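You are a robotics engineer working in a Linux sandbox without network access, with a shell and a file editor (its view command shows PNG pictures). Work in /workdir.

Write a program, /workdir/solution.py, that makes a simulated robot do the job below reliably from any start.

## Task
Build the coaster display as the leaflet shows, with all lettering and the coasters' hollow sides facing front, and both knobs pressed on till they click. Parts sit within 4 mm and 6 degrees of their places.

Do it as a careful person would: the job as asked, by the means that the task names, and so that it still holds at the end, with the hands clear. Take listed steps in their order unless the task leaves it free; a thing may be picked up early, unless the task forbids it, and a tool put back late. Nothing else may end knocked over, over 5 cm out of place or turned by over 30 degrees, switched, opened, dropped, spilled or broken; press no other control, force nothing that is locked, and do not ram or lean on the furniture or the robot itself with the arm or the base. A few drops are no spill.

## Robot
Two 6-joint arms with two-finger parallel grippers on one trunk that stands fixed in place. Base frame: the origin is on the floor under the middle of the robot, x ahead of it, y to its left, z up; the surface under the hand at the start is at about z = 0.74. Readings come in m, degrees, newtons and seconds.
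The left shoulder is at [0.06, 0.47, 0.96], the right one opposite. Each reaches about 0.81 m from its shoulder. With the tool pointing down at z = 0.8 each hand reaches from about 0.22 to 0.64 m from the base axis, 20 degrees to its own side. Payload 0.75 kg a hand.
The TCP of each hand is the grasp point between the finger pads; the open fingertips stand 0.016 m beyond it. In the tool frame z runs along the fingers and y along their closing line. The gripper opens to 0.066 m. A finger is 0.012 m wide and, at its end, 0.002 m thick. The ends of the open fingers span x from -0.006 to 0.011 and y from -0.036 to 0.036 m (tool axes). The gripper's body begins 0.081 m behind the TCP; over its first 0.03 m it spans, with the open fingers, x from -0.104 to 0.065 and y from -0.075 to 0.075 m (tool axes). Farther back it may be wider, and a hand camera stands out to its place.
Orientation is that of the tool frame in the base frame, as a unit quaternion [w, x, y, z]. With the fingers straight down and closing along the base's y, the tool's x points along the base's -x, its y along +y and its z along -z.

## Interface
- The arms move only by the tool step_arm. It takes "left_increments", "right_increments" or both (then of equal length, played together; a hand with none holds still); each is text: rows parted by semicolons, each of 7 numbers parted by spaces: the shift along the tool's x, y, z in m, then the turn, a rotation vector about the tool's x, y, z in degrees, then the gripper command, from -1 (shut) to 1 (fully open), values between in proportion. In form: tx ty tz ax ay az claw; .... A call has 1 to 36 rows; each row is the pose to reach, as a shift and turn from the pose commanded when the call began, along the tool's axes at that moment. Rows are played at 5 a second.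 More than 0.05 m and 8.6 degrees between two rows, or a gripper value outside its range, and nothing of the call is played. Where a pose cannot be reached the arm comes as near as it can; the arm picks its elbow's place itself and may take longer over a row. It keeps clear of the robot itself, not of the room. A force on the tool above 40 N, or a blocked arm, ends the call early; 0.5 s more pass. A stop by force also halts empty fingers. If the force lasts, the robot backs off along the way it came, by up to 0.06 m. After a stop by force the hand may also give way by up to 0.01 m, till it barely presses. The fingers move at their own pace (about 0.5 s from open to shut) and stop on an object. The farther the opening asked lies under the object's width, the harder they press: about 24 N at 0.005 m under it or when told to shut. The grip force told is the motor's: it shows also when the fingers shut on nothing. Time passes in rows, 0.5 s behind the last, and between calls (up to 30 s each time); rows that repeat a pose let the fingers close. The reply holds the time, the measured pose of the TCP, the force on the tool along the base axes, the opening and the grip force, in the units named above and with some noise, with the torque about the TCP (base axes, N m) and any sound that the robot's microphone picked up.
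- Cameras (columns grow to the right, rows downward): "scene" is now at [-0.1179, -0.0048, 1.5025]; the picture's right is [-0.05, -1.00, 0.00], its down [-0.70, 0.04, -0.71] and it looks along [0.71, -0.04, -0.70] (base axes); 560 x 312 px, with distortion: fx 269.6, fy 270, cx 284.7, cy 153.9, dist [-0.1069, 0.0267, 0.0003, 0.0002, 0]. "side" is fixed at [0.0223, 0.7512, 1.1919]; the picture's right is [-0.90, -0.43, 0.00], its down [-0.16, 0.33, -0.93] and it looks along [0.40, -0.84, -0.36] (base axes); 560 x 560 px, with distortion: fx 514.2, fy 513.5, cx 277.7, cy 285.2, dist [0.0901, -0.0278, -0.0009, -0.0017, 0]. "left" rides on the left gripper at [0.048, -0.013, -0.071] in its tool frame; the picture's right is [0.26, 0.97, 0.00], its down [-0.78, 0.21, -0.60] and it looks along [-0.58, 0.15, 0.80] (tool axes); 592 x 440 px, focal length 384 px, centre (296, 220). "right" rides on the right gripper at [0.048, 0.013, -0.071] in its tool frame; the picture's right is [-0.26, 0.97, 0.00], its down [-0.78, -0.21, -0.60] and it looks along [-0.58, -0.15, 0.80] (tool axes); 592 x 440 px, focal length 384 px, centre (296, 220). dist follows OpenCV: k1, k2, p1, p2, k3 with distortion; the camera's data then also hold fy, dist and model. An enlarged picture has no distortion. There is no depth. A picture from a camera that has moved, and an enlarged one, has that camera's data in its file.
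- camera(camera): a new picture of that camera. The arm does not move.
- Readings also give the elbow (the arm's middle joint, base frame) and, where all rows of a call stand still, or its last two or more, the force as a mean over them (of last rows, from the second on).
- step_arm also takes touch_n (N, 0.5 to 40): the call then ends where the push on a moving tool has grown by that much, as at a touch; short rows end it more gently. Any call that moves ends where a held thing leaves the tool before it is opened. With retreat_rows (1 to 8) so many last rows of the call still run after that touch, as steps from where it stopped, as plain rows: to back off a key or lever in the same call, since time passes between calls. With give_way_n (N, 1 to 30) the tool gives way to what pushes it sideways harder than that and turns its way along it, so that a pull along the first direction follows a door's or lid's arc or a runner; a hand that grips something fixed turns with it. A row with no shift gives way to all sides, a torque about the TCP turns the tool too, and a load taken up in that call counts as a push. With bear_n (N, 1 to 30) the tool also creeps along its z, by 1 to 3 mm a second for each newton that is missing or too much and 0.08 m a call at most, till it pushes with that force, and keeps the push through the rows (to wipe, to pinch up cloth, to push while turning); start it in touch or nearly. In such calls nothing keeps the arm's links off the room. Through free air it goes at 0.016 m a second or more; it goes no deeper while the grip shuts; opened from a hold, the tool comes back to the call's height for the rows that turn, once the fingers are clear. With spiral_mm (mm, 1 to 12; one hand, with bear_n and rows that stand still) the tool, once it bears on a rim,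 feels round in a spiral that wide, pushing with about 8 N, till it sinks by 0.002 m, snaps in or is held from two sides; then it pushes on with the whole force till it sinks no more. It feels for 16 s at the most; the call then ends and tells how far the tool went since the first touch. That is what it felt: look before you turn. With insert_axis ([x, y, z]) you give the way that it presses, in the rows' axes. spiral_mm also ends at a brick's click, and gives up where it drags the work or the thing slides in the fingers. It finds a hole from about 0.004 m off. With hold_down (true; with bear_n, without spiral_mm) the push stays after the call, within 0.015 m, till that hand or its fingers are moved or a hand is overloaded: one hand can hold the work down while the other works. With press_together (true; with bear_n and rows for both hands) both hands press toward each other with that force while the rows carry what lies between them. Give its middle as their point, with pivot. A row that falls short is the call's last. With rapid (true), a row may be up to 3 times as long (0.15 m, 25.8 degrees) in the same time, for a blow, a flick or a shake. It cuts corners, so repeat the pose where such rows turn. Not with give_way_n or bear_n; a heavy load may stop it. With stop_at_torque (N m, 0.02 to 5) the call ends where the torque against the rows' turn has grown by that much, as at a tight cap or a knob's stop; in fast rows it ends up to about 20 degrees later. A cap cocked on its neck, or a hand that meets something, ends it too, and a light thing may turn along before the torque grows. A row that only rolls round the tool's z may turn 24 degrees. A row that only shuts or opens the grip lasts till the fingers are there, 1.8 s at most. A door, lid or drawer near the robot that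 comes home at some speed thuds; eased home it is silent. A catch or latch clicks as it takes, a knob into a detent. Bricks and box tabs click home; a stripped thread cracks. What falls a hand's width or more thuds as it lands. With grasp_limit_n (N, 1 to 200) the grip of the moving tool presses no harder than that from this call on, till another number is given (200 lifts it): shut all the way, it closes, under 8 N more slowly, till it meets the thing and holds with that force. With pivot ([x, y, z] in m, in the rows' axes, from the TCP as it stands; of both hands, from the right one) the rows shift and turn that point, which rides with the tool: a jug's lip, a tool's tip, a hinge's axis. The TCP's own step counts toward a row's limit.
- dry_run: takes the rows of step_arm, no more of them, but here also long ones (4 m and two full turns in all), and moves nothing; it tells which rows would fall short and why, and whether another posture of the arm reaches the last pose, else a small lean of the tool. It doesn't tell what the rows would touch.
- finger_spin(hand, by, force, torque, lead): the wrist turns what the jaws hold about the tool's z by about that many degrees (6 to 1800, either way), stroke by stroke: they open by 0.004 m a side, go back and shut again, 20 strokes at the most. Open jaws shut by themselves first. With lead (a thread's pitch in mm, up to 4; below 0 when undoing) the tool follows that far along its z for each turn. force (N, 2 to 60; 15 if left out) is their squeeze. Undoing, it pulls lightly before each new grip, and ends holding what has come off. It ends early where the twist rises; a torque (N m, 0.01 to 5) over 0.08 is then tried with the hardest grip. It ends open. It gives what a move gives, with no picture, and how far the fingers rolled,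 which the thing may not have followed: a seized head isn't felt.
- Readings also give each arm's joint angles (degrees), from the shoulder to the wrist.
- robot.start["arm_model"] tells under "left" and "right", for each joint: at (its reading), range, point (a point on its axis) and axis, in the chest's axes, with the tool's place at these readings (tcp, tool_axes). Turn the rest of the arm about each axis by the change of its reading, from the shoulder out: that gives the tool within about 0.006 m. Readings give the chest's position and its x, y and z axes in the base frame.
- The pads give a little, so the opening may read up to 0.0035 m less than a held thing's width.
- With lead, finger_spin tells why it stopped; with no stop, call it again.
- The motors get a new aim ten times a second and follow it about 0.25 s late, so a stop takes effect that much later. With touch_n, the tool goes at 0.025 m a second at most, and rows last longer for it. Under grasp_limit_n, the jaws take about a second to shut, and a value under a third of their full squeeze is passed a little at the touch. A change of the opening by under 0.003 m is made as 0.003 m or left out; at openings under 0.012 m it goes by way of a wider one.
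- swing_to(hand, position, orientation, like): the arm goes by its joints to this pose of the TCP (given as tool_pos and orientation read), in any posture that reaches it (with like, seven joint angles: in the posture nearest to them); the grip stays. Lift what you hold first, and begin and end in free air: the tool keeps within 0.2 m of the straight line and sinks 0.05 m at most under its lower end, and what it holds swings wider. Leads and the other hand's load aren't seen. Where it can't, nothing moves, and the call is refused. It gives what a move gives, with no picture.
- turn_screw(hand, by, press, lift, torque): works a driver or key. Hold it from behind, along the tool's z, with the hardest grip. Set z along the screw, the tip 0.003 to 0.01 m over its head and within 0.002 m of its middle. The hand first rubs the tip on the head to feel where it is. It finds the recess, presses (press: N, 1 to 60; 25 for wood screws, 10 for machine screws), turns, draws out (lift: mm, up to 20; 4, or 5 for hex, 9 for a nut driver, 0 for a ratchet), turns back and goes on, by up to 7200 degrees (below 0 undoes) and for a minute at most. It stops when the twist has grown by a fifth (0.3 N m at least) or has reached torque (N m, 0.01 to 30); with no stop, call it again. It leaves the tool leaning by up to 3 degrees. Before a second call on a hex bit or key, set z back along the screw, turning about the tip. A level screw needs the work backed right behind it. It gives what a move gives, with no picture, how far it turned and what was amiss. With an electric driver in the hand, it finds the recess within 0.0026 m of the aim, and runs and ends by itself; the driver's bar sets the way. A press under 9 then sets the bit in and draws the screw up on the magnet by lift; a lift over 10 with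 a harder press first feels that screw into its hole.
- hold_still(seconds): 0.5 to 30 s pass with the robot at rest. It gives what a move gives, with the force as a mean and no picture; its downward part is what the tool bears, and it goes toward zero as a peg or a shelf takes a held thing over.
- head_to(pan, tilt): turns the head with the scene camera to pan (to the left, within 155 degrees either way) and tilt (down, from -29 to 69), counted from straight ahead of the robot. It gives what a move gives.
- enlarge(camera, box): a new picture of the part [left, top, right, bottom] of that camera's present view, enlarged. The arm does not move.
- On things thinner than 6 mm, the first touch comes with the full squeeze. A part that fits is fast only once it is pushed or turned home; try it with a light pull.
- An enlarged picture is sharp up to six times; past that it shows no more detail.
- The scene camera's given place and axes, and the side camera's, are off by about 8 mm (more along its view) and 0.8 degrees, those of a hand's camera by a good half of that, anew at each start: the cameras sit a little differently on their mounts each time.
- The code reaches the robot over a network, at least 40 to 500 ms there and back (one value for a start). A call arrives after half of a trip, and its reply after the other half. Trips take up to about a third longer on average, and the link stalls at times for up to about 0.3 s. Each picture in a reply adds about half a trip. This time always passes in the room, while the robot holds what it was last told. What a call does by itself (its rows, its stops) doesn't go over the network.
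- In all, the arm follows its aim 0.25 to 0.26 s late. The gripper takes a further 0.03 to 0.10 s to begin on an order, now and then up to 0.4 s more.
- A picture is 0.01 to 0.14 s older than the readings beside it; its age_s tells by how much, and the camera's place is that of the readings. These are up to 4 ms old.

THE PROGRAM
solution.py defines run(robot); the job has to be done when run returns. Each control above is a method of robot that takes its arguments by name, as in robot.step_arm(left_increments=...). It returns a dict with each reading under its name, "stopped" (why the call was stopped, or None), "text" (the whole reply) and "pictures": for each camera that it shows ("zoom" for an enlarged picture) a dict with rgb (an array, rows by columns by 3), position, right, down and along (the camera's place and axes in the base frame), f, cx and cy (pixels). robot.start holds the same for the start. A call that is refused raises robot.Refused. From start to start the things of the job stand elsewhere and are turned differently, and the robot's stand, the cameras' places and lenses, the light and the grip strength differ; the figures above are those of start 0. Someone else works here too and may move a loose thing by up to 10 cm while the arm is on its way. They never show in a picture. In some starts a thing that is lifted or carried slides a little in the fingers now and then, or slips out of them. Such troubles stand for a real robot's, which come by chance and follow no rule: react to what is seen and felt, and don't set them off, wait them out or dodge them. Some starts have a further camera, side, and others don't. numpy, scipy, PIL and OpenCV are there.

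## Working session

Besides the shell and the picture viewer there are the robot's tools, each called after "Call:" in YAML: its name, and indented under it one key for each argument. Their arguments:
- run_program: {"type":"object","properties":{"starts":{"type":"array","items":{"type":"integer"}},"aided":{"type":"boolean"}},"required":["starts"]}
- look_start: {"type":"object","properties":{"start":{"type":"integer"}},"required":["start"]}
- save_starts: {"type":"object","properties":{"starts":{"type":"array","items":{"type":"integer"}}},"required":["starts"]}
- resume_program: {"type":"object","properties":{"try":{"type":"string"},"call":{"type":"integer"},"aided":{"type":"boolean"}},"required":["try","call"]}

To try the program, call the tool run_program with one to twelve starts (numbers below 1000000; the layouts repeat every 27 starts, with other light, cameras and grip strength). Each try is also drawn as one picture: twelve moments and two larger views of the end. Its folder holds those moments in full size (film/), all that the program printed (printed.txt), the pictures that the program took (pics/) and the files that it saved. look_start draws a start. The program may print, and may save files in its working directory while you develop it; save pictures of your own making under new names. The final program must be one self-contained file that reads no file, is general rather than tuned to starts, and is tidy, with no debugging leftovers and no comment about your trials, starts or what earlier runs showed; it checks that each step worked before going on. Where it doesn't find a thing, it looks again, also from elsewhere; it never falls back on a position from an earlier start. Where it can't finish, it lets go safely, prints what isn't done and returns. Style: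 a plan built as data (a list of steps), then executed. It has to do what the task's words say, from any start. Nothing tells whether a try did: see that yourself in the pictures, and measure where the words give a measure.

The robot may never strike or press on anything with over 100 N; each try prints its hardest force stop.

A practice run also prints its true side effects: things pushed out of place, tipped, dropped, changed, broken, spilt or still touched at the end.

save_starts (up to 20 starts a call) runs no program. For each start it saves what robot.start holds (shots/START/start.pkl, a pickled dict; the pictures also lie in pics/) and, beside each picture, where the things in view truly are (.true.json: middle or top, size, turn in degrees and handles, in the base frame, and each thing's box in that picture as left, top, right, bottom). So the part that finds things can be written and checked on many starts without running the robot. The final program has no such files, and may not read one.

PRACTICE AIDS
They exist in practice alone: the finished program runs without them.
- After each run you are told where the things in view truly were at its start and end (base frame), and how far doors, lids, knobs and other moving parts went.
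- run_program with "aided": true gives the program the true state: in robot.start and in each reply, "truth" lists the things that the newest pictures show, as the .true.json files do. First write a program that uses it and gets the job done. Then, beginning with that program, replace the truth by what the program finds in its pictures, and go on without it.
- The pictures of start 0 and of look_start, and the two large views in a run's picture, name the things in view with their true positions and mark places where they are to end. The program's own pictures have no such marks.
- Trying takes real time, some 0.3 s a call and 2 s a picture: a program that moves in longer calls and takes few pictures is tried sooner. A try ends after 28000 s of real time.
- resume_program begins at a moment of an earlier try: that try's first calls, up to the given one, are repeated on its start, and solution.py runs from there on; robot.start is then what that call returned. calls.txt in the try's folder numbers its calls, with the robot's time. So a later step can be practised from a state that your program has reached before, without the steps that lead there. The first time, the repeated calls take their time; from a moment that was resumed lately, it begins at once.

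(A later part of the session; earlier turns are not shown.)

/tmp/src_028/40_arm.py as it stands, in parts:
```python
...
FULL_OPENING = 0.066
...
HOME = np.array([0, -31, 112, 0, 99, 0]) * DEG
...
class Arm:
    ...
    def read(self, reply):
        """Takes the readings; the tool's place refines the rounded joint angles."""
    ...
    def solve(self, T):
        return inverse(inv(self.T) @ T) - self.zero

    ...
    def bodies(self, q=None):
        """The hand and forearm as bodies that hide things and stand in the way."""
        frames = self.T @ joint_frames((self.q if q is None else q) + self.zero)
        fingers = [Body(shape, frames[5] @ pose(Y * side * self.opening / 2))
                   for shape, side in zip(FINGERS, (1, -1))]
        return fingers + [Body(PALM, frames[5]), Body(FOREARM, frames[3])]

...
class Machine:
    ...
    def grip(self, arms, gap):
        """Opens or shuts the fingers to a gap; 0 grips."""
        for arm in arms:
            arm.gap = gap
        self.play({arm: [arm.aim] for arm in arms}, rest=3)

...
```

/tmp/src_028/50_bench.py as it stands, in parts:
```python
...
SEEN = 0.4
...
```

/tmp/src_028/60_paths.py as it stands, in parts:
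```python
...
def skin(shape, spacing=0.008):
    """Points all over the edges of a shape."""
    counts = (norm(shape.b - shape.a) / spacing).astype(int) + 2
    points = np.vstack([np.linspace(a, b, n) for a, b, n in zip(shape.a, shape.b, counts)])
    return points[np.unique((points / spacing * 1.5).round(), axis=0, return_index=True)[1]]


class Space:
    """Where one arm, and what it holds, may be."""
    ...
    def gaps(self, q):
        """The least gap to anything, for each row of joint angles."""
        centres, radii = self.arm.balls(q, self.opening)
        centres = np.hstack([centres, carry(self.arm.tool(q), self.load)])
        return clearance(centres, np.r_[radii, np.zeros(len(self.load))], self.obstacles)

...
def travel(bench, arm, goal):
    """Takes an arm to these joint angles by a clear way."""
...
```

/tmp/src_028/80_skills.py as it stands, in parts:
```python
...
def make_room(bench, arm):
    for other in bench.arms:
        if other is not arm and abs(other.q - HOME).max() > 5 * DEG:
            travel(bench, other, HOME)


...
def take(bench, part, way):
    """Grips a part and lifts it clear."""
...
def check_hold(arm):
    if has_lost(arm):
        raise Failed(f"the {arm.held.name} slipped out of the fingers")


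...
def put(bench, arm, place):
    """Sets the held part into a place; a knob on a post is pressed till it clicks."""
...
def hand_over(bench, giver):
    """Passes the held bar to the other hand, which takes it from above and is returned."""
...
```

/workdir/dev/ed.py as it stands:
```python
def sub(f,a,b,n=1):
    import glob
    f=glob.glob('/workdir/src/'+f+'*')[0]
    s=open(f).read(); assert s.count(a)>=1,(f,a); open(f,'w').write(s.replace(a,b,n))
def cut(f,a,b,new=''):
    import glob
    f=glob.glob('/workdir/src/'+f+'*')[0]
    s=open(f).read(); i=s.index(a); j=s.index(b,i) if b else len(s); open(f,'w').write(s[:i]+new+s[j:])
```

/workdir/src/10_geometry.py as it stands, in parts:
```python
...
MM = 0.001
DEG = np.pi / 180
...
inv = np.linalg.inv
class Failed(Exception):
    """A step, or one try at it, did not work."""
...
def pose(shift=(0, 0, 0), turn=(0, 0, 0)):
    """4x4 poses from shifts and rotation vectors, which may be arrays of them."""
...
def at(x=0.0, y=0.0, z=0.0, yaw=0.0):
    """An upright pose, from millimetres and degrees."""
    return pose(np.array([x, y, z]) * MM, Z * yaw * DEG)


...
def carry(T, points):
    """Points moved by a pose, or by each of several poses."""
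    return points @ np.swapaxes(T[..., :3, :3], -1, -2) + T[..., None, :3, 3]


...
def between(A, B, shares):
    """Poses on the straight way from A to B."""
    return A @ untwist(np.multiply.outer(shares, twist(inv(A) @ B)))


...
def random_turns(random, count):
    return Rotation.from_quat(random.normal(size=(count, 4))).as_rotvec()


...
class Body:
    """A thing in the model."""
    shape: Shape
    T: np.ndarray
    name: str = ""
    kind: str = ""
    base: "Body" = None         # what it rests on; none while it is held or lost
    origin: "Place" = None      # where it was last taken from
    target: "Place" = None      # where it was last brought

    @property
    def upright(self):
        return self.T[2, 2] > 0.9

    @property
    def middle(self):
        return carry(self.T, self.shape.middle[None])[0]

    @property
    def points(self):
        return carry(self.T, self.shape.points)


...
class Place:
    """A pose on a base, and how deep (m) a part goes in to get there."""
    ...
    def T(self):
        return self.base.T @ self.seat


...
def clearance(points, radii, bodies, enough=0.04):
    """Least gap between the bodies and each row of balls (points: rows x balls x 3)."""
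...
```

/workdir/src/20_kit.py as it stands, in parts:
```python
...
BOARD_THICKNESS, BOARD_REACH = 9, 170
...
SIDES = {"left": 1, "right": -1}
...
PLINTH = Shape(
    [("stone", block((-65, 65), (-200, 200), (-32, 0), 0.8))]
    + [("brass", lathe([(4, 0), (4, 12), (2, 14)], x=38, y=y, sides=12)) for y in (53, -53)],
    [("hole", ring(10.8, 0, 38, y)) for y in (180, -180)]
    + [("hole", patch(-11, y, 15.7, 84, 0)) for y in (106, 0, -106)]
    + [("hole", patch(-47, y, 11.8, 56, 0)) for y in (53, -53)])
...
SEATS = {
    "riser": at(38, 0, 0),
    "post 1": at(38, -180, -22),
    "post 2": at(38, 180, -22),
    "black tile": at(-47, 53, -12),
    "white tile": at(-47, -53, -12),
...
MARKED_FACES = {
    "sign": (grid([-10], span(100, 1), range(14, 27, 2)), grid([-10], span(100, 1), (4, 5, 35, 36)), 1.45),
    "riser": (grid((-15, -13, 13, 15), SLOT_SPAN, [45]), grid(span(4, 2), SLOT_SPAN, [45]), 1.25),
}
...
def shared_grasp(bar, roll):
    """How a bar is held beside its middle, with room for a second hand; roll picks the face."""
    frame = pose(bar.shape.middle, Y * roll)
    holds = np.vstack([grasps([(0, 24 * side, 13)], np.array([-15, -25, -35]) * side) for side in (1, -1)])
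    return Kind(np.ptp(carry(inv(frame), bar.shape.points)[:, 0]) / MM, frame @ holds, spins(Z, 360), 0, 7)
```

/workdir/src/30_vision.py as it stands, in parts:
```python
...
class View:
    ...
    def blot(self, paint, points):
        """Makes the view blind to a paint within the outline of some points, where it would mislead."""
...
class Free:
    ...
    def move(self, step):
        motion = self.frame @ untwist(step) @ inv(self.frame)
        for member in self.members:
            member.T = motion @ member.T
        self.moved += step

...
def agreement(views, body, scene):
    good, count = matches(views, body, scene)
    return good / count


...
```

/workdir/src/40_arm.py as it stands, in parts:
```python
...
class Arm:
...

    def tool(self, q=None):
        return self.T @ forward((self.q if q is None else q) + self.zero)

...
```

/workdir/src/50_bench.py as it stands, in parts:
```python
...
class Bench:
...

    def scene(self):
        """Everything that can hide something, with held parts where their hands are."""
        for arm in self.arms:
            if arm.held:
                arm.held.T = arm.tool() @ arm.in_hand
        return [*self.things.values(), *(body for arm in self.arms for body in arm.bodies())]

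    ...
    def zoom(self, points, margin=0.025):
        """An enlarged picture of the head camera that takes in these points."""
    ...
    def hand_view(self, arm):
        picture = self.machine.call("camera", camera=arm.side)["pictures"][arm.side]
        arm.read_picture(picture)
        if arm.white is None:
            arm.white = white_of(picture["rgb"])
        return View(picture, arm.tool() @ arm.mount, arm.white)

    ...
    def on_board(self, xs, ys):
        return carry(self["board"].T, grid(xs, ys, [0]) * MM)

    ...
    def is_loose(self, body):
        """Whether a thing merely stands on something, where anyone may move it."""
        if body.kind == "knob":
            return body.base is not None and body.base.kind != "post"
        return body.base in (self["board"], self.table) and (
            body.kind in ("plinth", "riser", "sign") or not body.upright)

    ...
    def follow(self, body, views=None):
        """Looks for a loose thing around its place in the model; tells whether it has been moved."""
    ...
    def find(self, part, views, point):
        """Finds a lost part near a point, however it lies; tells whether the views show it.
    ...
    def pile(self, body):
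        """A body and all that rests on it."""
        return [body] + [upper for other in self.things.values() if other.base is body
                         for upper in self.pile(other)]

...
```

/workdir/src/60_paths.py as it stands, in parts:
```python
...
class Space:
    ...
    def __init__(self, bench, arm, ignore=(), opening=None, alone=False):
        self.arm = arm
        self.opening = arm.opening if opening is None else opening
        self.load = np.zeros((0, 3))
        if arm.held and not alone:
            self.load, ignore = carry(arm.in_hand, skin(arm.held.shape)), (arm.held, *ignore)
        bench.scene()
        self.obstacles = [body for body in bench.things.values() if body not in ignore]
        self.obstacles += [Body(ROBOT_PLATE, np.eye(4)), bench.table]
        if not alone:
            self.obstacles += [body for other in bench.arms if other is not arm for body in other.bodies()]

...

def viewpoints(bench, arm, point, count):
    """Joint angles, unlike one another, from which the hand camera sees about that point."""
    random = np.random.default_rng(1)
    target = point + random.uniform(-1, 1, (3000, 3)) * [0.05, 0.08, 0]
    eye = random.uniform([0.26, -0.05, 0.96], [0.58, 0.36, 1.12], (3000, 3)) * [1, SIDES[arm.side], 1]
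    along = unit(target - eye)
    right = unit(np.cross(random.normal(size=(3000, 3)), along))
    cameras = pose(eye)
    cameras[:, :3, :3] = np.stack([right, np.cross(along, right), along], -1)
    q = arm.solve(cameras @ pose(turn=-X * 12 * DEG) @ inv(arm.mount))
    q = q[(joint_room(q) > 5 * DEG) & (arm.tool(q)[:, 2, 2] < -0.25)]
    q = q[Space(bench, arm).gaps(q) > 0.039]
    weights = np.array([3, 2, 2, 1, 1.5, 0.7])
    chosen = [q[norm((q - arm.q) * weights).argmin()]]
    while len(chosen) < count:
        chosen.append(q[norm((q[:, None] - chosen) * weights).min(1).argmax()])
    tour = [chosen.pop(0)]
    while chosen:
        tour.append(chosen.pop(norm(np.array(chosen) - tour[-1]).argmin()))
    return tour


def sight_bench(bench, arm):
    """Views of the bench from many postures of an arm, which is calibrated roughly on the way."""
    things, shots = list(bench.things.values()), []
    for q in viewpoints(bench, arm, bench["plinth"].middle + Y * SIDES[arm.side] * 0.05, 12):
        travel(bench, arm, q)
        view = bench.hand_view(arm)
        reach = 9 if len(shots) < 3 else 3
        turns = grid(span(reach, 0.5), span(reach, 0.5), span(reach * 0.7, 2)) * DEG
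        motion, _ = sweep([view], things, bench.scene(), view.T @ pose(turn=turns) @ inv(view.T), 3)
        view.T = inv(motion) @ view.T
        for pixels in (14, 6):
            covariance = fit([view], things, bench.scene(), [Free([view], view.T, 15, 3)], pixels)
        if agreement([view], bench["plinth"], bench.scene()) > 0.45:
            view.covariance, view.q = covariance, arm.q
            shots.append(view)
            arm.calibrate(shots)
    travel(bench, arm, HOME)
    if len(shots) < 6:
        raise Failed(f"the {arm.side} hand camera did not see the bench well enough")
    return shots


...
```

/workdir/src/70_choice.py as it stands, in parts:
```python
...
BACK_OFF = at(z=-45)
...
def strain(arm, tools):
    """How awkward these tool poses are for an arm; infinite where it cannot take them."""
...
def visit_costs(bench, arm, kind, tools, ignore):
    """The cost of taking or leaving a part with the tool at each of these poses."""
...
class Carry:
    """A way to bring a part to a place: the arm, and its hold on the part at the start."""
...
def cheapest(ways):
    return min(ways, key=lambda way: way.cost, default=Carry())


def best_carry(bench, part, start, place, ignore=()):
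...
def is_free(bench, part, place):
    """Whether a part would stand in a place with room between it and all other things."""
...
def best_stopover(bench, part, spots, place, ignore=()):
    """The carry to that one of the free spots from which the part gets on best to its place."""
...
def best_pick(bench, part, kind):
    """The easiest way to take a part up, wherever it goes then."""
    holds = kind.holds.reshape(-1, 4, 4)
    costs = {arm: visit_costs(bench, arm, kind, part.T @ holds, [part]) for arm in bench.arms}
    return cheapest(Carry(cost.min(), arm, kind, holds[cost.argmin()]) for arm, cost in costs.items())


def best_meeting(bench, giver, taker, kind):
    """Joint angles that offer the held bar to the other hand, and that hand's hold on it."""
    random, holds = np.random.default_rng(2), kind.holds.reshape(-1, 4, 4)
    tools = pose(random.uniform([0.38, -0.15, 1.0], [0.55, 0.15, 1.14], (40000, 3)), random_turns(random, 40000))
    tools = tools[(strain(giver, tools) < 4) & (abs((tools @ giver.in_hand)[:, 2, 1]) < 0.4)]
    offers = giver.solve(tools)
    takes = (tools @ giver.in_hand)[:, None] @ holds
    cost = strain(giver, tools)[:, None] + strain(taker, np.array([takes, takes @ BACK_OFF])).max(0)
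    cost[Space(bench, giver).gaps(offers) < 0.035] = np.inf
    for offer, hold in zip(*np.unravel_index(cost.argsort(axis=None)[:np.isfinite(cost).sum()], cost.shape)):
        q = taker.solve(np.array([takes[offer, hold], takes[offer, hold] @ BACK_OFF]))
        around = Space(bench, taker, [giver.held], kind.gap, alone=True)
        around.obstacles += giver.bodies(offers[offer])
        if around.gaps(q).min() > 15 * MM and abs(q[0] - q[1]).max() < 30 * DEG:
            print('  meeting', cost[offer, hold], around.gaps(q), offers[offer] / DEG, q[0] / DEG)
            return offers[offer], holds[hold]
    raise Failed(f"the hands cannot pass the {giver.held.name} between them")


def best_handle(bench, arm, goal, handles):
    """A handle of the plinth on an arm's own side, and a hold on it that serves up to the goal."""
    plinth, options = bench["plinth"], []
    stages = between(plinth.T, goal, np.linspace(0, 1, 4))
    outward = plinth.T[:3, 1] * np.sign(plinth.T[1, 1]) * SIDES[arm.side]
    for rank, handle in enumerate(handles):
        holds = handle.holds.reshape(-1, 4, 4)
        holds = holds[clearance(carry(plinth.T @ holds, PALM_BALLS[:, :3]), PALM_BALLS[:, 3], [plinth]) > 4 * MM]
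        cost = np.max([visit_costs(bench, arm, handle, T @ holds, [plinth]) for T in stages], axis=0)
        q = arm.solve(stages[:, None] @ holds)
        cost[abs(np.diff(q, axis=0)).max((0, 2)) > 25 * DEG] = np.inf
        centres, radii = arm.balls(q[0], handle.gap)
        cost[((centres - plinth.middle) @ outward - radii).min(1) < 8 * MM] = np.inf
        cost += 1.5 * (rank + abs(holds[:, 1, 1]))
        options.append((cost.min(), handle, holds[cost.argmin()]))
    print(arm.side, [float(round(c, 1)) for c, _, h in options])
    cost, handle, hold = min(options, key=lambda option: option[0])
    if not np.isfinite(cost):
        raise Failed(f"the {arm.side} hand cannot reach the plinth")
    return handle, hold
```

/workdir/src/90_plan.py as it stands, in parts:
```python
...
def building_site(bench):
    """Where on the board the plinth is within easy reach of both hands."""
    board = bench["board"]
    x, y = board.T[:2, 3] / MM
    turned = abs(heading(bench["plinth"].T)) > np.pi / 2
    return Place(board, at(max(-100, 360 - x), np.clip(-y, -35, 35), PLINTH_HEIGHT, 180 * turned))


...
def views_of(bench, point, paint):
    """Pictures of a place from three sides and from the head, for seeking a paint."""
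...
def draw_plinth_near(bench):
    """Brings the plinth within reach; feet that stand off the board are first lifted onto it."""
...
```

```bash
cd /workdir; cat src/80_skills.py
```

```text
# ---------------------------------------------------------------------------
# Skills
# ---------------------------------------------------------------------------

def make_room(bench, arm):
    for other in bench.arms:
        if other is not arm and abs(other.q - HOME).max() > 5 * DEG:
            travel(bench, other, HOME)


def withdraw(bench):
    for arm in bench.arms:
        travel(bench, arm, HOME)


def reach_for(bench, arm, part, kind, hold):
    """Brings the open fingers to either side of a part."""
    machine = bench.machine
    machine.grip([arm], kind.gap)
    travel(bench, arm, arm.solve(part.T @ hold @ BACK_OFF))
    if bench.is_loose(part) and bench.follow(part) or bench.look(arm, part, reach=12) < SEEN:
        raise Failed(f"the {part.name} is not where it was")
    machine.glide(arm, part.T @ hold @ at(z=-28), 0.004)
    for short in (23, 18, 13, 8, 4, 1, 0):
        goal = part.T @ hold @ at(z=-short)
        machine.creep(arm, goal, 0.3)
        if norm((goal - arm.tool())[:3, 3]) > (5 + short / 2) * MM:
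            raise Failed(f"the {arm.side} hand does not get to the {part.name}")
    if bench.is_loose(part) and bench.follow(part):
        raise Failed(f"the {part.name} has been moved")


def check_grip(arm, part, kind):
    if abs(arm.opening / MM - kind.width + 1.5) > 4.5:
        raise Failed(f"the {arm.side} hand did not close on the {part.name}")


def take(bench, part, way):
    """Grips a part and lifts it clear."""
    machine, arm, kind = bench.machine, way.arm, way.kind
    if not np.isfinite(way.cost):
        raise Failed(f"no hand can move the {part.name}")
    print(part.name, way.arm.side, '%.2f' % way.cost, len(bench.machine.robot.log))
    make_room(bench, arm)
    reach_for(bench, arm, part, kind, way.hold)
    machine.grip([arm], 0)
    machine.clicked = False
    print('  grip', arm.opening, mmdeg(inv(part.T @ way.hold) @ arm.tool()))
    part.origin = Place(part.base, inv(part.base.T) @ part.T, kind.sink * MM * (not bench.is_loose(part)))
    part.base = None
    check_grip(arm, part, kind)
    arm.clasp(part, kind, way.hold)
    machine.lift(arm, kind.sink * MM + HOVER)
    bench.look(arm, part)
    check_hold(arm)


def tool_for(arm, goal):
    """The tool's pose that puts the held part at a goal."""
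    return goal @ inv(arm.in_hand)


class Lowering:
    """Brings a held part down into a place, by sight and by touch."""

    def __init__(self, bench, arm, place, aside):
        self.bench, self.machine, self.arm, self.part = bench, bench.machine, arm, arm.held
        self.aside = aside * [1, 1, 0]
        cost = visit_costs(bench, arm, arm.kind, tool_for(arm, place.T @ arm.kind.turns), [self.part])
        if not np.isfinite(cost).any():
            raise Failed(f"the {arm.side} hand cannot bring the {self.part.name} to its place")
        self.place = Place(place.base, place.seat @ arm.kind.turns[cost.argmin()], place.sink)

    def above(self, height):
        return shifted(tool_for(self.arm, self.place.T), self.aside + Z * height)

    def offset(self):
        return (self.arm.tool() @ self.arm.in_hand - self.place.T)[:3, 3]

    def astray(self):
        return norm(self.offset()[:2]) > 7 * MM or self.offset()[2] < -5 * MM

    def watch(self):
        self.bench.look(self.arm, self.part, self.place.T)
        check_hold(self.arm)

    def show(self, tag):
        print('  ', tag, mmdeg(inv(self.place.T) @ self.arm.tool() @ self.arm.in_hand), self.arm.force)

    def approach(self):
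        """Comes to just above the place, and returns the height last aimed at."""
        arm, sink = self.arm, self.place.sink
        travel(self.bench, arm, arm.solve(self.above(sink + HOVER + 12 * MM)))
        plinth = self.bench["plinth"]
        if self.place.base in self.bench.pile(plinth) and self.bench.follow(plinth):
            travel(self.bench, arm, arm.solve(self.above(sink + HOVER + 12 * MM)))
        self.watch()
        self.machine.glide(arm, self.above(sink + HOVER), 0.003)
        level, watched = sink + HOVER, False
        while self.offset()[2] > sink + 4 * MM and level > sink - 10 * MM:
            level -= 3 * MM
            self.machine.creep(arm, self.above(level))
            if not watched and self.offset()[2] < sink + 11 * MM:
                watched = True
                self.watch()
        self.show('entry')
        return level

    def sink(self, level, enough):
        """Goes down till the part rests no higher than enough; wiggles it where it catches."""
        arm, wiggles, stalls = self.arm, 0, 0
        while wiggles < 5 and level > -25 * MM:
            before = self.offset()[2]
            level -= 7 * MM if 6 * MM < before < self.place.sink - 8 * MM else 3 * MM
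            self.machine.creep(arm, self.above(level), 0)
            self.show('%.0f' % (level / MM))
            stalls = stalls + 1 if self.offset()[2] > before - 1.2 * MM else 0
            while (stalls > 2 or stalls and arm.force[2] > 5) and wiggles < 5:
                before = self.offset()[2]
                if before < min(enough, (2.5 + 1.5 * wiggles) * MM):
                    return
                wiggles += 1
                toward = np.clip(-1000 * self.offset(), -2, 2) * [1, 1, 0]
                circle = ring(1.5 + 0.6 * wiggles, -wiggles / 2, sides=8) + toward
                self.machine.push(arm, self.above(level), [*circle, 0 * Z])
                self.show('wiggle')
                if self.astray():
                    return
                stalls *= self.offset()[2] > before - 1.5 * MM

    def press(self):
        """Pushes down ever harder till a click is heard."""
        for force in (5, 10, 15, 20, 25, 30):
            self.machine.push(self.arm, self.above(0), [-Z * force] * 2)
            self.show('press %d' % force)
            if self.machine.clicked:
                return True
        return False


def has_lost(arm):
    return arm.opening < (arm.kind.width - 5) * MM


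def check_hold(arm):
    if has_lost(arm):
        raise Failed(f"the {arm.held.name} slipped out of the fingers")


def let_go(bench, arm, place):
    """Opens the fingers, draws them back and checks that the part has stayed in its place."""
    machine, part = bench.machine, arm.held
    machine.relax([arm])
    machine.grip([arm], arm.kind.gap)
    arm.held, part.base, part.T = None, place.base, place.T
    machine.glide(arm, arm.tool() @ BACK_OFF, 0.008)
    seen = bench.look(arm, part)
    print('  left', seen, mmdeg(inv(place.T) @ part.T))
    if seen < SEEN:
        part.base = None
        raise Failed(f"the {part.name} did not stay in its place")


def put(bench, arm, place):
    """Sets the held part into a place; a knob on a post is pressed till it clicks."""
    arm.held.target, snaps = place, place.base.kind == "post"
    enough = 7 * MM if snaps else np.clip(0.4 * place.sink, 4 * MM, 6 * MM)
    drift = np.zeros(3)
    for probe in np.array([0 * X, 0 * X, -X, X, Y, -Y]) * 2.5:
        lowering = Lowering(bench, arm, place, place.T[:3, :3] @ (probe - arm.kind.ahead * X) * MM - drift)
        bench.machine.clicked = False
        lowering.sink(lowering.approach(), enough)
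        lowering.watch()
        lowering.show('seen')
        home = lowering.offset()[2] < enough + 1 * MM and not lowering.astray()
        if snaps:
            home = bench.machine.clicked or home and lowering.press()
        if home:
            return let_go(bench, arm, lowering.place)
        drift = np.clip(lowering.offset() - lowering.aside, -2 * MM, 2 * MM)
        bench.machine.relax([arm])
        bench.machine.lift(arm, place.sink + HOVER - lowering.offset()[2])
    raise Failed(f"the {arm.held.name} does not go in")


def move(bench, part, way):
    take(bench, part, way)
    put(bench, way.arm, way.place)


def hand_over(bench, giver):
    """Passes the held bar to the other hand, which takes it from above and is returned."""
    machine, bar = bench.machine, giver.held
    taker, kind = next(arm for arm in bench.arms if arm is not giver), shared_grasp(bar, 0)
    offer, hold = best_meeting(bench, giver, taker, kind)
    travel(bench, giver, offer)
    bench.look(giver, bar)
    check_hold(giver)
    giver.held = None
    try:
        reach_for(bench, taker, bar, kind, hold)
        machine.grip([taker], 0)
        print('  grip', taker.opening, mmdeg(inv(bar.T @ hold) @ taker.tool()))
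        check_grip(taker, bar, kind)
    except Failed:
        giver.held = bar
        free_hand(bench, taker)
        raise
    taker.clasp(bar, kind, hold)
    machine.grip([giver], giver.kind.gap + 6 * MM)
    machine.glide(giver, giver.tool() @ BACK_OFF, 0.008)
    make_room(bench, taker)
    bench.look(taker, bar)
    check_hold(taker)
    return taker


def set_down(bench, arm):
    """Puts a held part back where it came from, or else on whatever is right below it."""
    machine = bench.machine
    machine.relax([arm])
    if arm.held.kind == "knob" and machine.clicked:
        return let_go(bench, arm, arm.held.target)
    try:
        machine.lift(arm, arm.kind.sink * MM + HOVER)
        machine.swing(arm, arm.q - sag(arm.q))
        put(bench, arm, arm.held.origin)
    except Failed:
        if arm.held:
            machine.touch_down(arm)


def free_hand(bench, arm):
    """Sets down what a hand holds, and draws it back from whatever it is at."""
    machine = bench.machine
    if arm.held and not has_lost(arm):
        set_down(bench, arm)
    if arm.held:
        lost, arm.held = arm.held, None
        lost.T = arm.tool() @ arm.in_hand
        lost.T = shifted(lost.T, Z * (TABLE_TOP - lost.points[:, 2].min()))
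    if abs(arm.q - HOME).max() > 5 * DEG:
        machine.relax([arm])
        machine.grip([arm], min(FULL_OPENING, max(arm.gap, arm.opening + 14 * MM)))
        with suppress(Failed):
            machine.glide(arm, arm.tool() @ BACK_OFF, 0.008)
        machine.swing(arm, arm.q - sag(arm.q))


def tilt_of(plinth):
    """The angle by which the plinth's far side hangs lower than its near side."""
    return np.arcsin(plinth.T[0, 2])


def levelled(plinth):
    """The plinth's pose once its far side is raised, about its nearer feet."""
    feet = at(-FEET * np.sign(plinth.T[0, 0]), 0, -PLINTH_HEIGHT)
    return pose((plinth.T @ feet)[:3, 3], Z * heading(plinth.T)) @ inv(feet)


def haul(bench, holds, T, forces):
    """Aims both hands at their holds on the plinth at pose T, and adds a force for each."""
    aims = {arm: arm.solve(T @ hold) - sag(arm.q) + arm.yielding(forces[arm]) for arm, hold in holds.items()}
    bench.machine.play({arm: [np.clip(aim, arm.q - MOST_LEAD, arm.q + MOST_LEAD)]
                        for arm, aim in aims.items()}, 0.006)


def raise_far_side(bench, holds):
    """Pulls up ever harder till the plinth's far feet clear the board; returns the force."""
    plinth = bench["plinth"]
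    level = levelled(plinth)
    for force in range(6, 31, 2):
        haul(bench, holds, level, {arm: Z * force for arm in holds})
        fit([bench.zoom(plinth.points)], [plinth], bench.scene(), [bench.play_of(plinth)])
        print('  raise', force, tilt_of(plinth) / DEG, [(arm.force, arm.opening, (arm.tool() - level @ holds[arm])[:3, 3] / MM) for arm in holds])
        if tilt_of(plinth) < -0.7 * DEG:
            plinth.T = level
            return force
    raise Failed("the plinth's far side does not rise")


def slide_plinth(bench, goal, lifted=False):
    """Slides the plinth to a goal with both hands, which take part of its weight."""
    machine, plinth = bench.machine, bench["plinth"]
    choice = [HANDLES[int(plinth.T[0, 0] < 0)]] if lifted else HANDLES
    handles = {arm: best_handle(bench, arm, goal, choice) for arm in bench.arms}
    make_room(bench, bench.arms[0])
    for arm, (handle, hold) in handles.items():
        reach_for(bench, arm, plinth, handle, hold)
    machine.grip(bench.arms, 0)
    print([arm.opening for arm in bench.arms])
    for arm, (handle, _) in handles.items():
        check_grip(arm, plinth, handle)
    holds = {arm: inv(plinth.T) @ arm.tool() for arm in bench.arms}
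    upward = Z * (raise_far_side(bench, holds) if lifted else 5)
    start, pulls = plinth.T, {arm: np.zeros(3) for arm in bench.arms}
    for stride in np.r_[5, 10, np.full(40, 15)] * MM:
        left = norm((goal - plinth.T)[:2, 3])
        if left < 10 * MM:
            break
        target = between(plinth.T, goal, min(1, stride / left))
        haul(bench, holds, target, {arm: upward + pull for arm, pull in pulls.items()})
        for arm, (handle, _) in handles.items():
            check_grip(arm, plinth, handle)
            pull = 0.9 * pulls[arm] + 200 * (target @ holds[arm] - arm.tool())[:3, 3] * [1, 1, 0]
            pulls[arm] = pull * min(1, 22 / norm(pull))
        now = np.array([arm.tool()[:3, 3] for arm in holds])
        then = np.array([(start @ hold)[:3, 3] for hold in holds.values()])
        (x, y, _), (u, v, _) = now[0] - now[1], then[0] - then[1]
        plinth.T = (pose(now.mean(0) * [1, 1, 0], Z * (np.arctan2(y, x) - np.arctan2(v, u)))
                    @ pose(-then.mean(0) * [1, 1, 0]) @ start)
        print('   haul %.0f' % (left / MM), [(arm.force, round((arm.tool() - target @ holds[arm])[2, 3] / MM)) for arm in holds])
    haul(bench, holds, plinth.T, {arm: 0 * Z for arm in holds})
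    machine.relax(bench.arms)
    for arm, (handle, _) in handles.items():
        machine.grip([arm], handle.gap)
        machine.glide(arm, arm.tool() @ BACK_OFF, 0.008)
    withdraw(bench)
    bench.review()
    print('  slid', mmdeg(inv(goal) @ plinth.T), mmdeg(bench["board"].T))
    if norm((goal - plinth.T)[:2, 3]) > 25 * MM or lifted and tilt_of(plinth) > 2 * DEG:
        raise Failed("the plinth did not follow the hands")
```

```bash
cd /workdir; cat src/90_plan.py; cat dev/debug.py dev/t3.py dev/t4.py dev/ed.py
```

```text
# ---------------------------------------------------------------------------
# The steps
# ---------------------------------------------------------------------------

def building_site(bench):
    """Where on the board the plinth is within easy reach of both hands."""
    board = bench["board"]
    x, y = board.T[:2, 3] / MM
    turned = abs(heading(bench["plinth"].T)) > np.pi / 2
    return Place(board, at(max(-100, 360 - x), np.clip(-y, -35, 35), PLINTH_HEIGHT, 180 * turned))


def place_of(bench, name):
    """The place of a part in the display; post 1 and knob 1 go on the robot's right."""
    plinth, (kind, *number) = bench["plinth"], name.split()
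    sink = KINDS[bench[name].kind].sink * MM
    if kind == "knob":
        return Place(bench[f"post {number[0]}"], inv(SEATS["post 1"]) @ SEATS["knob 1"], sink)
    if kind == "post" and plinth.T[1, 1] < 0:
        name = f"post {3 - int(number[0])}"
    return Place(plinth, SEATS[name], sink)


def find_things(bench):
    for arm in bench.arms:
        bench.machine.swing(arm, HOME)
    for pan, tilt in ((0, 52), (14, 48), (-14, 48), (0, 60)):
        bench.turn_head(pan, tilt)
        if bench.survey():
            return
    bench.things.clear()
    raise Failed("the kit is not in sight")


def views_of(bench, point, paint):
    """Pictures of a place from three sides and from the head, for seeking a paint."""
    arm, views = bench.arms[int(point[1] < 0)], []
    make_room(bench, arm)
    for q in viewpoints(bench, arm, point, 3):
        travel(bench, arm, q)
        views.append(bench.hand_view(arm))
        for finger in arm.bodies()[:2]:
            views[-1].blot(paint, finger.points)
    travel(bench, arm, HOME)
    return views + [bench.zoom(point[None], 0.25)]


def locate(bench, name):
    """Makes sure that a loose part is where the model has it, and hunts for it if it is not."""
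    part = bench[name]
    if bench.is_loose(part):
        views = [bench.zoom(part.points, 0.12)]
        bench.follow(part, views)
        if agreement(views, part, bench.scene()) < SEEN:
            part.origin, part.base = Place(part.base, inv(part.base.T) @ part.T), None
    points, paint = (part.middle, *bench.on_board([0], (220, 440, 0, -220, -440))), part.shape.paints[0]
    if part.base is None and not any(bench.find(part, views_of(bench, point, paint), point) for point in points):
        raise Failed(f"the {name} is nowhere to be seen")
    if part.kind in MARKED_FACES and not part.upright:
        set_upright(bench, part)


def parking_places(bench):
    """Places for a bar on the table, beside the board."""
    return [Place(bench.table, at(10, side * y, -BOARD_THICKNESS, yaw))
            for side in (1, -1) for y in (445, 505) for yaw in (90, -90)]


def set_upright(bench, bar):
    """Picks up a bar that has fallen over, turns it from hand to hand, and parks it."""
    roll = np.round(np.arctan2(bar.T[2, 0], bar.T[2, 2]) / (90 * DEG)) * 90 * DEG
    way = best_pick(bench, bar, shared_grasp(bar, roll))
    take(bench, bar, way)
    arm = hand_over(bench, way.arm)
    costs = [(visit_costs(bench, arm, arm.kind, tool_for(arm, spot.T)[None], [bar])[0], spot)
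             for spot in parking_places(bench) if is_free(bench, bar, spot)]
    put(bench, arm, min(costs, key=lambda option: option[0], default=(0, bar.origin))[1])


def set_aside(bench, name):
    """Moves a part out of the plinth's way, if it is in it."""
    locate(bench, name)
    part, plinth, site = bench[name], bench["plinth"], building_site(bench)
    points = carry(part.T, skin(part.shape))
    sweep_of_plinth = [Body(PLINTH, T) for T in between(plinth.T, site.T, np.linspace(0, 1, 5))]
    if clearance(points[None], np.zeros(len(points)), sweep_of_plinth)[0] > (0.012 if part.kind == "knob" else 0.039):
        return
    if part.kind == "knob":
        spots = [Place(bench["board"], at(x, y)) for x in (0, 45) for y in (290, 330, 370)]
        way = cheapest(best_carry(bench, part, part.T, spot) for spot in spots if is_free(bench, part, spot))
    else:
        later = Place(site.base, site.seat @ SEATS[name])
        way = best_stopover(bench, part, parking_places(bench), later, [plinth, bench["riser"], bench["sign"]])
    move(bench, part, way)


def draw_plinth_near(bench):
    """Brings the plinth within reach; feet that stand off the board are first lifted onto it."""
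    plinth, inward = bench["plinth"], -bench["board"].T[:3, 0]
    if tilt_of(plinth) > 2 * DEG:
        if bench.overhang() > 12 * MM:
            slide_plinth(bench, shifted(plinth.T, inward * (bench.overhang() + 4 * MM)))
        slide_plinth(bench, shifted(levelled(plinth), inward * (bench.overhang() + 35 * MM)), lifted=True)
    site = building_site(bench).T
    if norm(plinth.points - carry(site, PLINTH.points)).max() > 25 * MM:
        slide_plinth(bench, site)


def stopovers(bench, part):
    """Places on the display where one hand can leave a part for the other."""
    if part.kind == "knob":
        if bench["plinth"].T[0, 0] > 0:
            return [Place(bench["plinth"], at(-44, y)) for y in (-178, -140, -105, 105, 140, 178)]
        return [Place(bench["sign"], at(0, y, 40)) for y in span(120, 40)]
    return [place_of(bench, other.name) for other in bench.things.values()
            if other.kind == part.kind and other is not part]


def is_mounted(bench, name):
    part, place = bench[name], place_of(bench, name)
    return part.base is place.base and norm((part.T - place.T)[:3, 3]) < 6 * MM


def mount(bench, name):
    """Puts a part in its place in the display, by way of the other hand if that is far easier."""
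    locate(bench, name)
    if is_mounted(bench, name):
        return
    part, place = bench[name], place_of(bench, name)
    way = best_carry(bench, part, part.T, place)
    if way.cost > 2.5:
        detour = best_stopover(bench, part, stopovers(bench, part), place)
        if detour.cost + 1 < way.cost:
            move(bench, part, detour)
            way = best_carry(bench, part, part.T, place)
    move(bench, part, way)


def inspect(bench):
    """Looks over the finished display, with the hands clear of it."""
    withdraw(bench)
    views = [bench.zoom(carry(bench["plinth"].T, block((-65, 65), (0, y), (0, 200)) * MM))
             for y in (200, -200)]
    bench.blot_dark(views)
    bench.adjust(views, [], 6)
    for name in SEATS:
        good, count = matches(views, bench[name], bench.scene())
        print('  inspect', name, round(good), count, mmdeg(inv(place_of(bench, name).T) @ bench[name].T))
        if not is_mounted(bench, name) or count > 40 and good < SEEN * count:
            raise Failed(f"the {name} is not in its place")


# Each step is an action and the parts that it is done to, one by one.
PLAN = [
    (find_things,),
    (calibrate,),
    (locate, "knob 1", "knob 2"),
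    (set_aside, "riser", "sign", "knob 1", "knob 2"),
    (draw_plinth_near,),
    (mount, "riser"),
    (mount, "post 1", "post 2"),
    (mount, "black tile", "white tile"),
    (mount, "purple coaster", "blue coaster", "green coaster"),
    (mount, "yellow coaster", "orange coaster", "red coaster"),
    (mount, "sign"),
    (mount, "knob 1", "knob 2"),
    (inspect,),
]
TRIES = 4


def recover(bench):
    """Frees the hands, takes them home and looks again where things are; tells whether it has."""
    for _ in range(TRIES):
        try:
            for arm in bench.arms:
                free_hand(bench, arm)
            if bench.things:
                withdraw(bench)
                bench.review()
            return True
        except Failed as trouble:
            print(f"Trouble: {trouble}.")
    return False


def attempt(bench, action, *names):
    """Tries an action a few times, and tells whether it has worked."""
    for _ in range(TRIES):
        try:
            action(bench, *names)
            return True
        except Failed as trouble:
            print(f"Trouble: {trouble}.")
            if not recover(bench):
                break
    return False


def farthest_first(bench, names):
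    """The order in which parts from one rack need not be carried over one another."""
    rack = np.mean([bench[name].T[1, 3] for name in names])
    return sorted(names, key=lambda name: -abs(place_of(bench, name).T[1, 3] - rack))


def execute(bench):
    """Works through the plan, and returns the steps that are left undone."""
    for number, (action, *names) in enumerate(PLAN):
        if action is mount and bench[names[0]].kind != "knob":
            names = farthest_first(bench, names)
        for done in range(max(1, len(names))):
            if not attempt(bench, action, *names[done:done + 1]):
                return [(action, *names[done:]), *PLAN[number + 1:]]
    return []


def run(robot):
    undone = execute(Bench(Machine(robot)))
    for action, *names in undone:
        print("Not done:", action.__name__.replace("_", " "), ", ".join(names))
    if not undone:
        print("The display is built.")


# ======================= development hooks =======================
import pickle, time, os
np.set_printoptions(precision=2, suppress=True, linewidth=170)
def overlay(view, bodies, scene, sc=2):
    im = (np.clip((view.rgb / view.white)[..., ::-1], 0, 1.25) * 204).astype('u1')
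    im = cv2.resize(im, None, fx=sc, fy=sc, interpolation=cv2.INTER_CUBIC)
    for line in outlines([view], bodies, scene, 4):
        off, w = line.edges(3)
        for u, o, k in zip(line.pixels(line.body.T), off, w):
            col = (255, 255, 0) if k > .2 and abs(o) < 1.3 else (255, 0, 255)
            cv2.circle(im, tuple(np.round(((u + .5) * sc - .5) * 8).astype(int)), 6, col, -1, cv2.LINE_AA, 3)
    return im
def sheet(name, ims, cols=3):
    H = max(i.shape[0] for i in ims); W = max(i.shape[1] for i in ims)
    ims = [cv2.copyMakeBorder(i, 0, H - i.shape[0], 0, W - i.shape[1], 0) for i in ims]
    ims += [ims[0] * 0] * (-len(ims) % cols)
    cv2.imwrite(name, np.vstack([np.hstack(ims[i:i + cols]) for i in range(0, len(ims), cols)]), [cv2.IMWRITE_JPEG_QUALITY, 88] if name.endswith('jpg') else [])
def mmdeg(T): return twist(T) / np.repeat([MM, DEG], 3)
KEYS = {'plinth': 'plinth', 'riser': 'riser', 'sign': 'header', 'board': 'board', 'post': 'sign post', 'knob': 'knob'}
def truth_error(bench, truth, names=None):
    tb = [t for t in truth if 'board' in t['name']]
    if not tb: return 'no board'
    tb = tb[0]; B = pose([*tb['centre'][:2], .749], Z * np.radians(tb['yaw'] + 90)); out = []
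    for n, b in bench.things.items():
        if names and n not in names: continue
        key = KEYS.get(b.kind) or (n.split()[0] + (' display' if b.kind == 'coaster' else ' price'))
        mine = carry(inv(bench['board'].T), b.middle[None])[0]
        c = [carry(inv(B), np.array([t['centre']]))[0] for t in truth if key in t['name']]
        if c and n != 'board':
            e = min((mine - x for x in c), key=norm) / MM
            out.append('%s(%.0f %.0f %.0f)' % (n.replace(' ', '')[:6], *e))
    return ' '.join(out)
class Recorder:
    def __init__(s, robot): s.r = robot; s.start = robot.start; s.Refused = robot.Refused; s.log = []; s.truth = robot.start.get('truth'); s.t = 0; s.file = open('rec.pkl', 'wb'); pickle.dump(robot.start, s.file)
    def __getattr__(s, name):
        def f(**k):
            r = getattr(s.r, name)(**k); s.log.append(name); pickle.dump((name, k, r), s.file)
            s.t = r.get('t', s.t)
            if r.get('truth'): s.truth = r['truth']
            return r
        return f
    def save(s): s.file.close()
LOOKS = []; STATES = []
def trace():
    old_fit, old_look = fit, Bench.look
    last = {}
    def f(views, *a, **k):
        last['v'] = views; return old_fit(views, *a, **k)
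    globals()['fit'] = f
    def look(self, arm, part, *a, **k):
        self.scene(); before = part.T.copy(); A = arm.T.copy(); tool = arm.tool()
        R = self.machine.robot
        STATES.append((pickle.dumps(state_of(self)), R.i if hasattr(type(R), 'is_replay') else len(R.log), arm.side, part.name, a, k))
        r = old_look(self, arm, part, *a, **k)
        n = len(LOOKS)
        print('   look', n, part.name, '%.2f' % r, 'part', mmdeg(inv(before) @ part.T), 'arm', (arm.tool() - tool)[:3, 3] / MM)
        ims = [overlay(v, self.things.values(), self.scene(), 1) for v in last['v']]
        ims = [cv2.resize(i, None, fx=330 / i.shape[0], fy=330 / i.shape[0], interpolation=cv2.INTER_AREA) for i in ims]
        im = np.hstack(ims); cv2.putText(im, '%d %s %.2f' % (n, part.name, r), (4, 16), 0, .55, (0, 255, 0), 2)
        LOOKS.append(cv2.imencode('.jpg', im, [cv2.IMWRITE_JPEG_QUALITY, 92])[1])
        return r
    Bench.look = look
def dump(b):
    pickle.dump(LOOKS, open('looks.pkl', 'wb')); pickle.dump(STATES, open('states.pkl', 'wb'))
    pickle.dump(state_of(b), open('state.pkl', 'wb'))
def state_of(b):
    return dict(table=b.table.T if b.table else np.eye(4), head=b.head, white=b.white, things=[(x.name, x.kind, x.T, x.base and x.base.name) for x in b.things.values()],
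                arms=[{**{k: v for k, v in vars(a).items() if k != 'kind'}, 'held': a.held and a.held.name} for a in b.arms])
def restore(b, st):
    b.head, b.white, b.table = st['head'], st['white'], Body(SURROUNDINGS, st['table'])
    for n, k, T, base in st['things']:
        b.add(n, k, coaster_shape(n.split()[0]) if k == 'coaster' else tile_shape(n.split()[0]) if k == 'tile' else globals()[k.upper()], T)
    for n, k, T, base in st['things']: b[n].base = b.things.get(base)
    for a, d in zip(b.arms, st['arms']): vars(a).update(d); a.held = a.held and b[a.held]; a.kind = a.held and KINDS[a.held.kind]
def run(robot):
    import traceback
    R = Recorder(robot); trace(); b = Bench(Machine(R))
    out = open('log.txt', 'w'); real = print
    def log(*a):
        if str(a[0]).startswith('Trouble'): a = (*a, len(R.log))
        real(*a, file=out); out.flush()
        if not str(a[0]).startswith(' '): LINES.append(' '.join(map(str, a)))
    globals()['print'] = log; LINES = []; t0 = time.process_time()
    try: u = execute(b); print('UNDONE %s %s' % (u[0][0].__name__, u[0][1:]) if u else 'BUILT')
    except Exception as e: print(' ', traceback.format_exc()); print('CRASH', repr(e))
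    print(' cpu', time.process_time() - t0)
    R.save(); real(*[l[:90] for l in LINES[:-1][:400] if l.startswith(('Trouble', 'back'))], LINES[-1], sep=' | '); dump(b)
# own test drops: lets a part fall once, to exercise the recovery
def inject(robot, names):
    rng = np.random.default_rng(int(abs(robot.start['left_tool_pos'][1]) * 1e4)); todo = list(names); old_put, old_find = put, Bench.find
    def my_put(bench, arm, place):
        part = arm.held
        if part.name not in todo or (part.kind in ('post', 'knob') and place.base.kind not in ('plinth', 'post')): return old_put(bench, arm, place)
        todo.remove(part.name)
        for _ in range(400):
            if part.kind in ('riser', 'sign'):
                spots = [s for s in parking_places(bench) if is_free(bench, part, s)]
                T = shifted(spots[rng.integers(len(spots))].T, Z * rng.uniform(.05, .2)) @ pose(turn=[0, rng.uniform(-50, 50) * DEG, rng.uniform(-15, 15) * DEG])
            else:
                T = bench['board'].T @ at(rng.uniform(20, 90), rng.uniform(-150, 150), rng.uniform(40, 90), rng.uniform(-180, 180)) @ pose(turn=X * rng.uniform(20, 60) * DEG)
            q = arm.solve(tool_for(arm, T))
            if strain(arm, tool_for(arm, T)) < 2 and Space(bench, arm).gaps(q[None])[0] > .03: break
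        travel(bench, arm, q)
        bench.machine.grip([arm], .066); bench.machine.grip([arm], 0)
        raise Failed('TEST drop of ' + part.name)
    def my_find(self, part, views, point):
        r = old_find(self, part, views, point)
        key = KEYS.get(part.kind)
        print('   truth', truth_error(self, self.machine.robot.truth, [part.name]), [(t['centre'], t['yaw'], t['tilt']) for t in self.machine.robot.truth if key in t['name']])
        N[0] += 1; sheet('find%d.jpg' % N[0], [overlay(v, [part], self.scene(), 1) for v in views], 4)
        pickle.dump((state_of(self), part.name, views, point), open('find%d.pkl' % N[0], 'wb')) if 0 else None
        return r
    N = [0]; globals()['put'] = my_put; Bench.find = my_find
_run = run
def run(robot):
    inject(robot, ['sign', 'riser', 'post 1', 'knob 2'])
    _run(robot)
def sub(f,a,b,n=1):
    import glob
    f=glob.glob('/workdir/src/'+f+'*')[0]
    s=open(f).read(); assert s.count(a)>=1,(f,a); open(f,'w').write(s.replace(a,b,n))
def cut(f,a,b,new=''):
    import glob
    f=glob.glob('/workdir/src/'+f+'*')[0]
    s=open(f).read(); i=s.index(a); j=s.index(b,i) if b else len(s); open(f,'w').write(s[:i]+new+s[j:])
```

```bash
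cd /workdir; cat > /tmp/e1.py <<'EOF'
exec(open('/workdir/dev/ed.py').read())
# 1. meeting with onward cost
cut('70', 'def best_meeting(', 'def best_handle(', '''def best_meeting(bench, giver, ways):
    """Joint angles that offer the held bar to the other hand, and that hand's best way on with it."""
    random, taker = np.random.default_rng(2), ways[0].arm
    tools = pose(random.uniform([0.38, -0.15, 1.0], [0.55, 0.15, 1.14], (40000, 3)), random_turns(random, 40000))
    tools = tools[(strain(giver, tools) < 4) & (abs((tools @ giver.in_hand)[:, 2, 1]) < 0.4)]
    offers = giver.solve(tools)
    takes = (tools @ giver.in_hand)[:, None] @ np.array([way.hold for way in ways])
    takes = np.array([takes, takes @ BACK_OFF])
    cost = strain(giver, tools)[:, None] + strain(taker, takes).max(0) + [way.cost for way in ways]
    cost[Space(bench, giver).gaps(offers) < 0.035] = np.inf
    for offer, way in zip(*np.unravel_index(cost.argsort(axis=None)[:np.isfinite(cost).sum()], cost.shape)):
        q = taker.solve(takes[:, offer, way])
        around = Space(bench, taker, [giver.held], ways[way].kind.gap, alone=True)
        around.obstacles += giver.bodies(offers[offer])
        if around.gaps(q).min() > 15 * MM and abs(q[0] - q[1]).max() < 30 * DEG:
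            print('  meeting', cost[offer, way], around.gaps(q), offers[offer] / DEG, q[0] / DEG)
            return offers[offer], ways[way]
    raise Failed(f"the hands cannot pass the {giver.held.name} between them")


''')
sub('80', '''def hand_over(bench, giver):
    """Passes the held bar to the other hand, which takes it from above and is returned."""
    machine, bar = bench.machine, giver.held
    taker, kind = next(arm for arm in bench.arms if arm is not giver), shared_grasp(bar, 0)
    offer, hold = best_meeting(bench, giver, taker, kind)
    travel(bench, giver, offer)
''', '''def hand_over(bench, giver, offer, way):
    """Passes the held bar to the other hand, at the joint angles of the offer."""
    machine, bar = bench.machine, giver.held
    taker, kind, hold = way.arm, way.kind, way.hold
    travel(bench, giver, offer)
''')
sub('80', '''    check_hold(taker)
    return taker
''', '''    check_hold(taker)
''')
sub('80', '''    for other in bench.arms:
        if other is not arm and abs(other.q - HOME).max() > 5 * DEG:
            travel(bench, other, HOME)
''', '''    if not bench.other(arm).at_home:
        travel(bench, bench.other(arm), HOME)
''')
sub('80', '''    if abs(arm.q - HOME).max() > 5 * DEG:
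        machine.relax''', '''    if not arm.at_home:
        machine.relax''')
sub('40', '''    def tool(self, q=None):''', '''    @property
    def at_home(self):
        return abs(self.q - HOME).max() < 5 * DEG

    def tool(self, q=None):''')
sub('50', '''    def scene(self):''', '''    def other(self, arm):
        return self.arms[arm is self.arms[0]]

    def scene(self):''')
sub('60', '''[body for other in bench.arms if other is not arm for body in other.bodies()]''', '''bench.other(arm).bodies()''')
# 2. viewpoints
sub('60', '''def viewpoints(bench, arm, point, count):
    """Joint angles, unlike one another, from which the hand camera sees about that point."""''',
'''def viewpoints(bench, arm, point, box, count):
    """Joint angles, unlike one another, from which the hand camera sees about that point.

    The camera stays in a box, whose y is counted toward the arm's own side.
    """''')
sub('60', '''random.uniform([0.26, -0.05, 0.96], [0.58, 0.36, 1.12], (3000, 3))''', '''random.uniform(*box, (3000, 3))''')
sub('60', '''    weights = np.array([3, 2, 2, 1, 1.5, 0.7])
''', '''    if len(q) < count:
        raise Failed(f"the {arm.side} hand camera cannot get a view")
    weights = np.array([3, 2, 2, 1, 1.5, 0.7])
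''')
sub('60', '''    for q in viewpoints(bench, arm, bench["plinth"].middle + Y * SIDES[arm.side] * 0.05, 12):''',
'''    box = [0.26, -0.05, 0.96], [0.58, 0.36, 1.12]
    for q in viewpoints(bench, arm, bench["plinth"].middle + Y * SIDES[arm.side] * 0.05, box, 12):''')
cut('90', 'def views_of(', 'def draw_plinth_near(', '''def views_of(bench, point, paint):
    """Pictures of a place from four sides and from the head, for seeking a paint."""
    arm, views = bench.arms[int(point[1] < 0)], []
    make_room(bench, arm)
    bench.machine.grip([arm], FULL_OPENING)
    x, y = np.clip([point[0], abs(point[1])], [0.38, 0.1], [0.55, 0.55])
    for q in viewpoints(bench, arm, point, ([x - 0.2, y - 0.2, 0.93], [x + 0.12, y + 0.2, 1.1]), 4):
        travel(bench, arm, q)
        views.append(bench.hand_view(arm))
        for finger in arm.bodies()[:2]:
            views[-1].blot(paint, finger.points)
    travel(bench, arm, HOME)
    return views + [bench.zoom(point[None], 0.25)]


def hunt(bench, part):
    """Looks for a lost part where it was last, and then all along the board."""
    for point in (part.middle, *bench.on_board([0], (220, 440, 0, -220, -440))):
        if bench.find(part, views_of(bench, point, part.shape.paints[0]), point):
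            return
    raise Failed(f"the {part.name} is nowhere to be seen")


def locate(bench, name):
    """Makes sure that a loose part is where the model has it, and that a bar stands upright."""
    part = bench[name]
    if bench.is_loose(part):
        views = [bench.zoom(part.points, 0.12)]
        bench.follow(part, views)
        if agreement(views, part, bench.scene()) < SEEN:
            part.origin, part.base = Place(part.base, inv(part.base.T) @ part.T), None
    if part.base is None:
        hunt(bench, part)
    if part.kind in MARKED_FACES and not part.upright:
        set_upright(bench, part)
        hunt(bench, part)
        if not part.upright:
            raise Failed(f"the {name} still lies on its side")


def parkings(bench, bar):
    """Free places for a bar beside the board, each with the cost of mounting it from there."""
    site, spots = building_site(bench), [
        Place(bench.table, at(10, side * y, -BOARD_THICKNESS, yaw))
        for side in (1, -1) for y in (445, 505) for yaw in (90, -90)]
    later, movable = Place(site.base, site.seat @ SEATS[bar.name]), [*bench.pile(bench["plinth"]), *bench.bars]
    return [(spot, best_carry(bench, bar, spot.T, later, movable).cost)
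            for spot in spots if is_free(bench, bar, spot)]


def set_upright(bench, bar):
    """Picks up a bar that has fallen over, turns it from hand to hand, and parks it."""
    roll = np.round(np.arctan2(bar.T[2, 0], bar.T[2, 2]) / (90 * DEG)) * 90 * DEG
    pick, kind = best_pick(bench, bar, shared_grasp(bar, roll)), shared_grasp(bar, 0)
    take(bench, bar, pick)
    taker, spots = bench.other(pick.arm), parkings(bench, bar)
    ways = [cheapest(Carry(onward + visit_costs(bench, taker, kind, spot.T @ hold, [bar])[0],
                           taker, kind, hold[0], spot) for spot, onward in spots) for hold in kind.holds]
    offer, way = best_meeting(bench, pick.arm, ways)
    hand_over(bench, pick.arm, offer, way)
    put(bench, taker, way.place)


def set_aside(bench, name):
    """Moves a part out of the plinth's way, if it is in it."""
    locate(bench, name)
    part, plinth, site = bench[name], bench["plinth"], building_site(bench)
    points = carry(part.T, skin(part.shape))
    sweep_of_plinth = [Body(PLINTH, T) for T in between(plinth.T, site.T, np.linspace(0, 1, 5))]
    if clearance(points[None], np.zeros(len(points)), sweep_of_plinth)[0] > (0.012 if part.kind == "knob" else 0.039):
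        return
    if part.kind == "knob":
        spots = [Place(bench["board"], at(x, y)) for x in (0, 45) for y in (290, 330, 370)]
        spots = [(spot, 0) for spot in spots if is_free(bench, part, spot)]
    else:
        spots = parkings(bench, part)
    move(bench, part, best_stopover(bench, part, spots))


''')
EOF
python /tmp/e1.py; grep -n "best_stopover" src/*.py
```

```text
src/70_choice.py:72:def best_stopover(bench, part, spots, place, ignore=()):
src/90_plan.py:113:    move(bench, part, best_stopover(bench, part, spots))
src/90_plan.py:151:        detour = best_stopover(bench, part, stopovers(bench, part), place)
```

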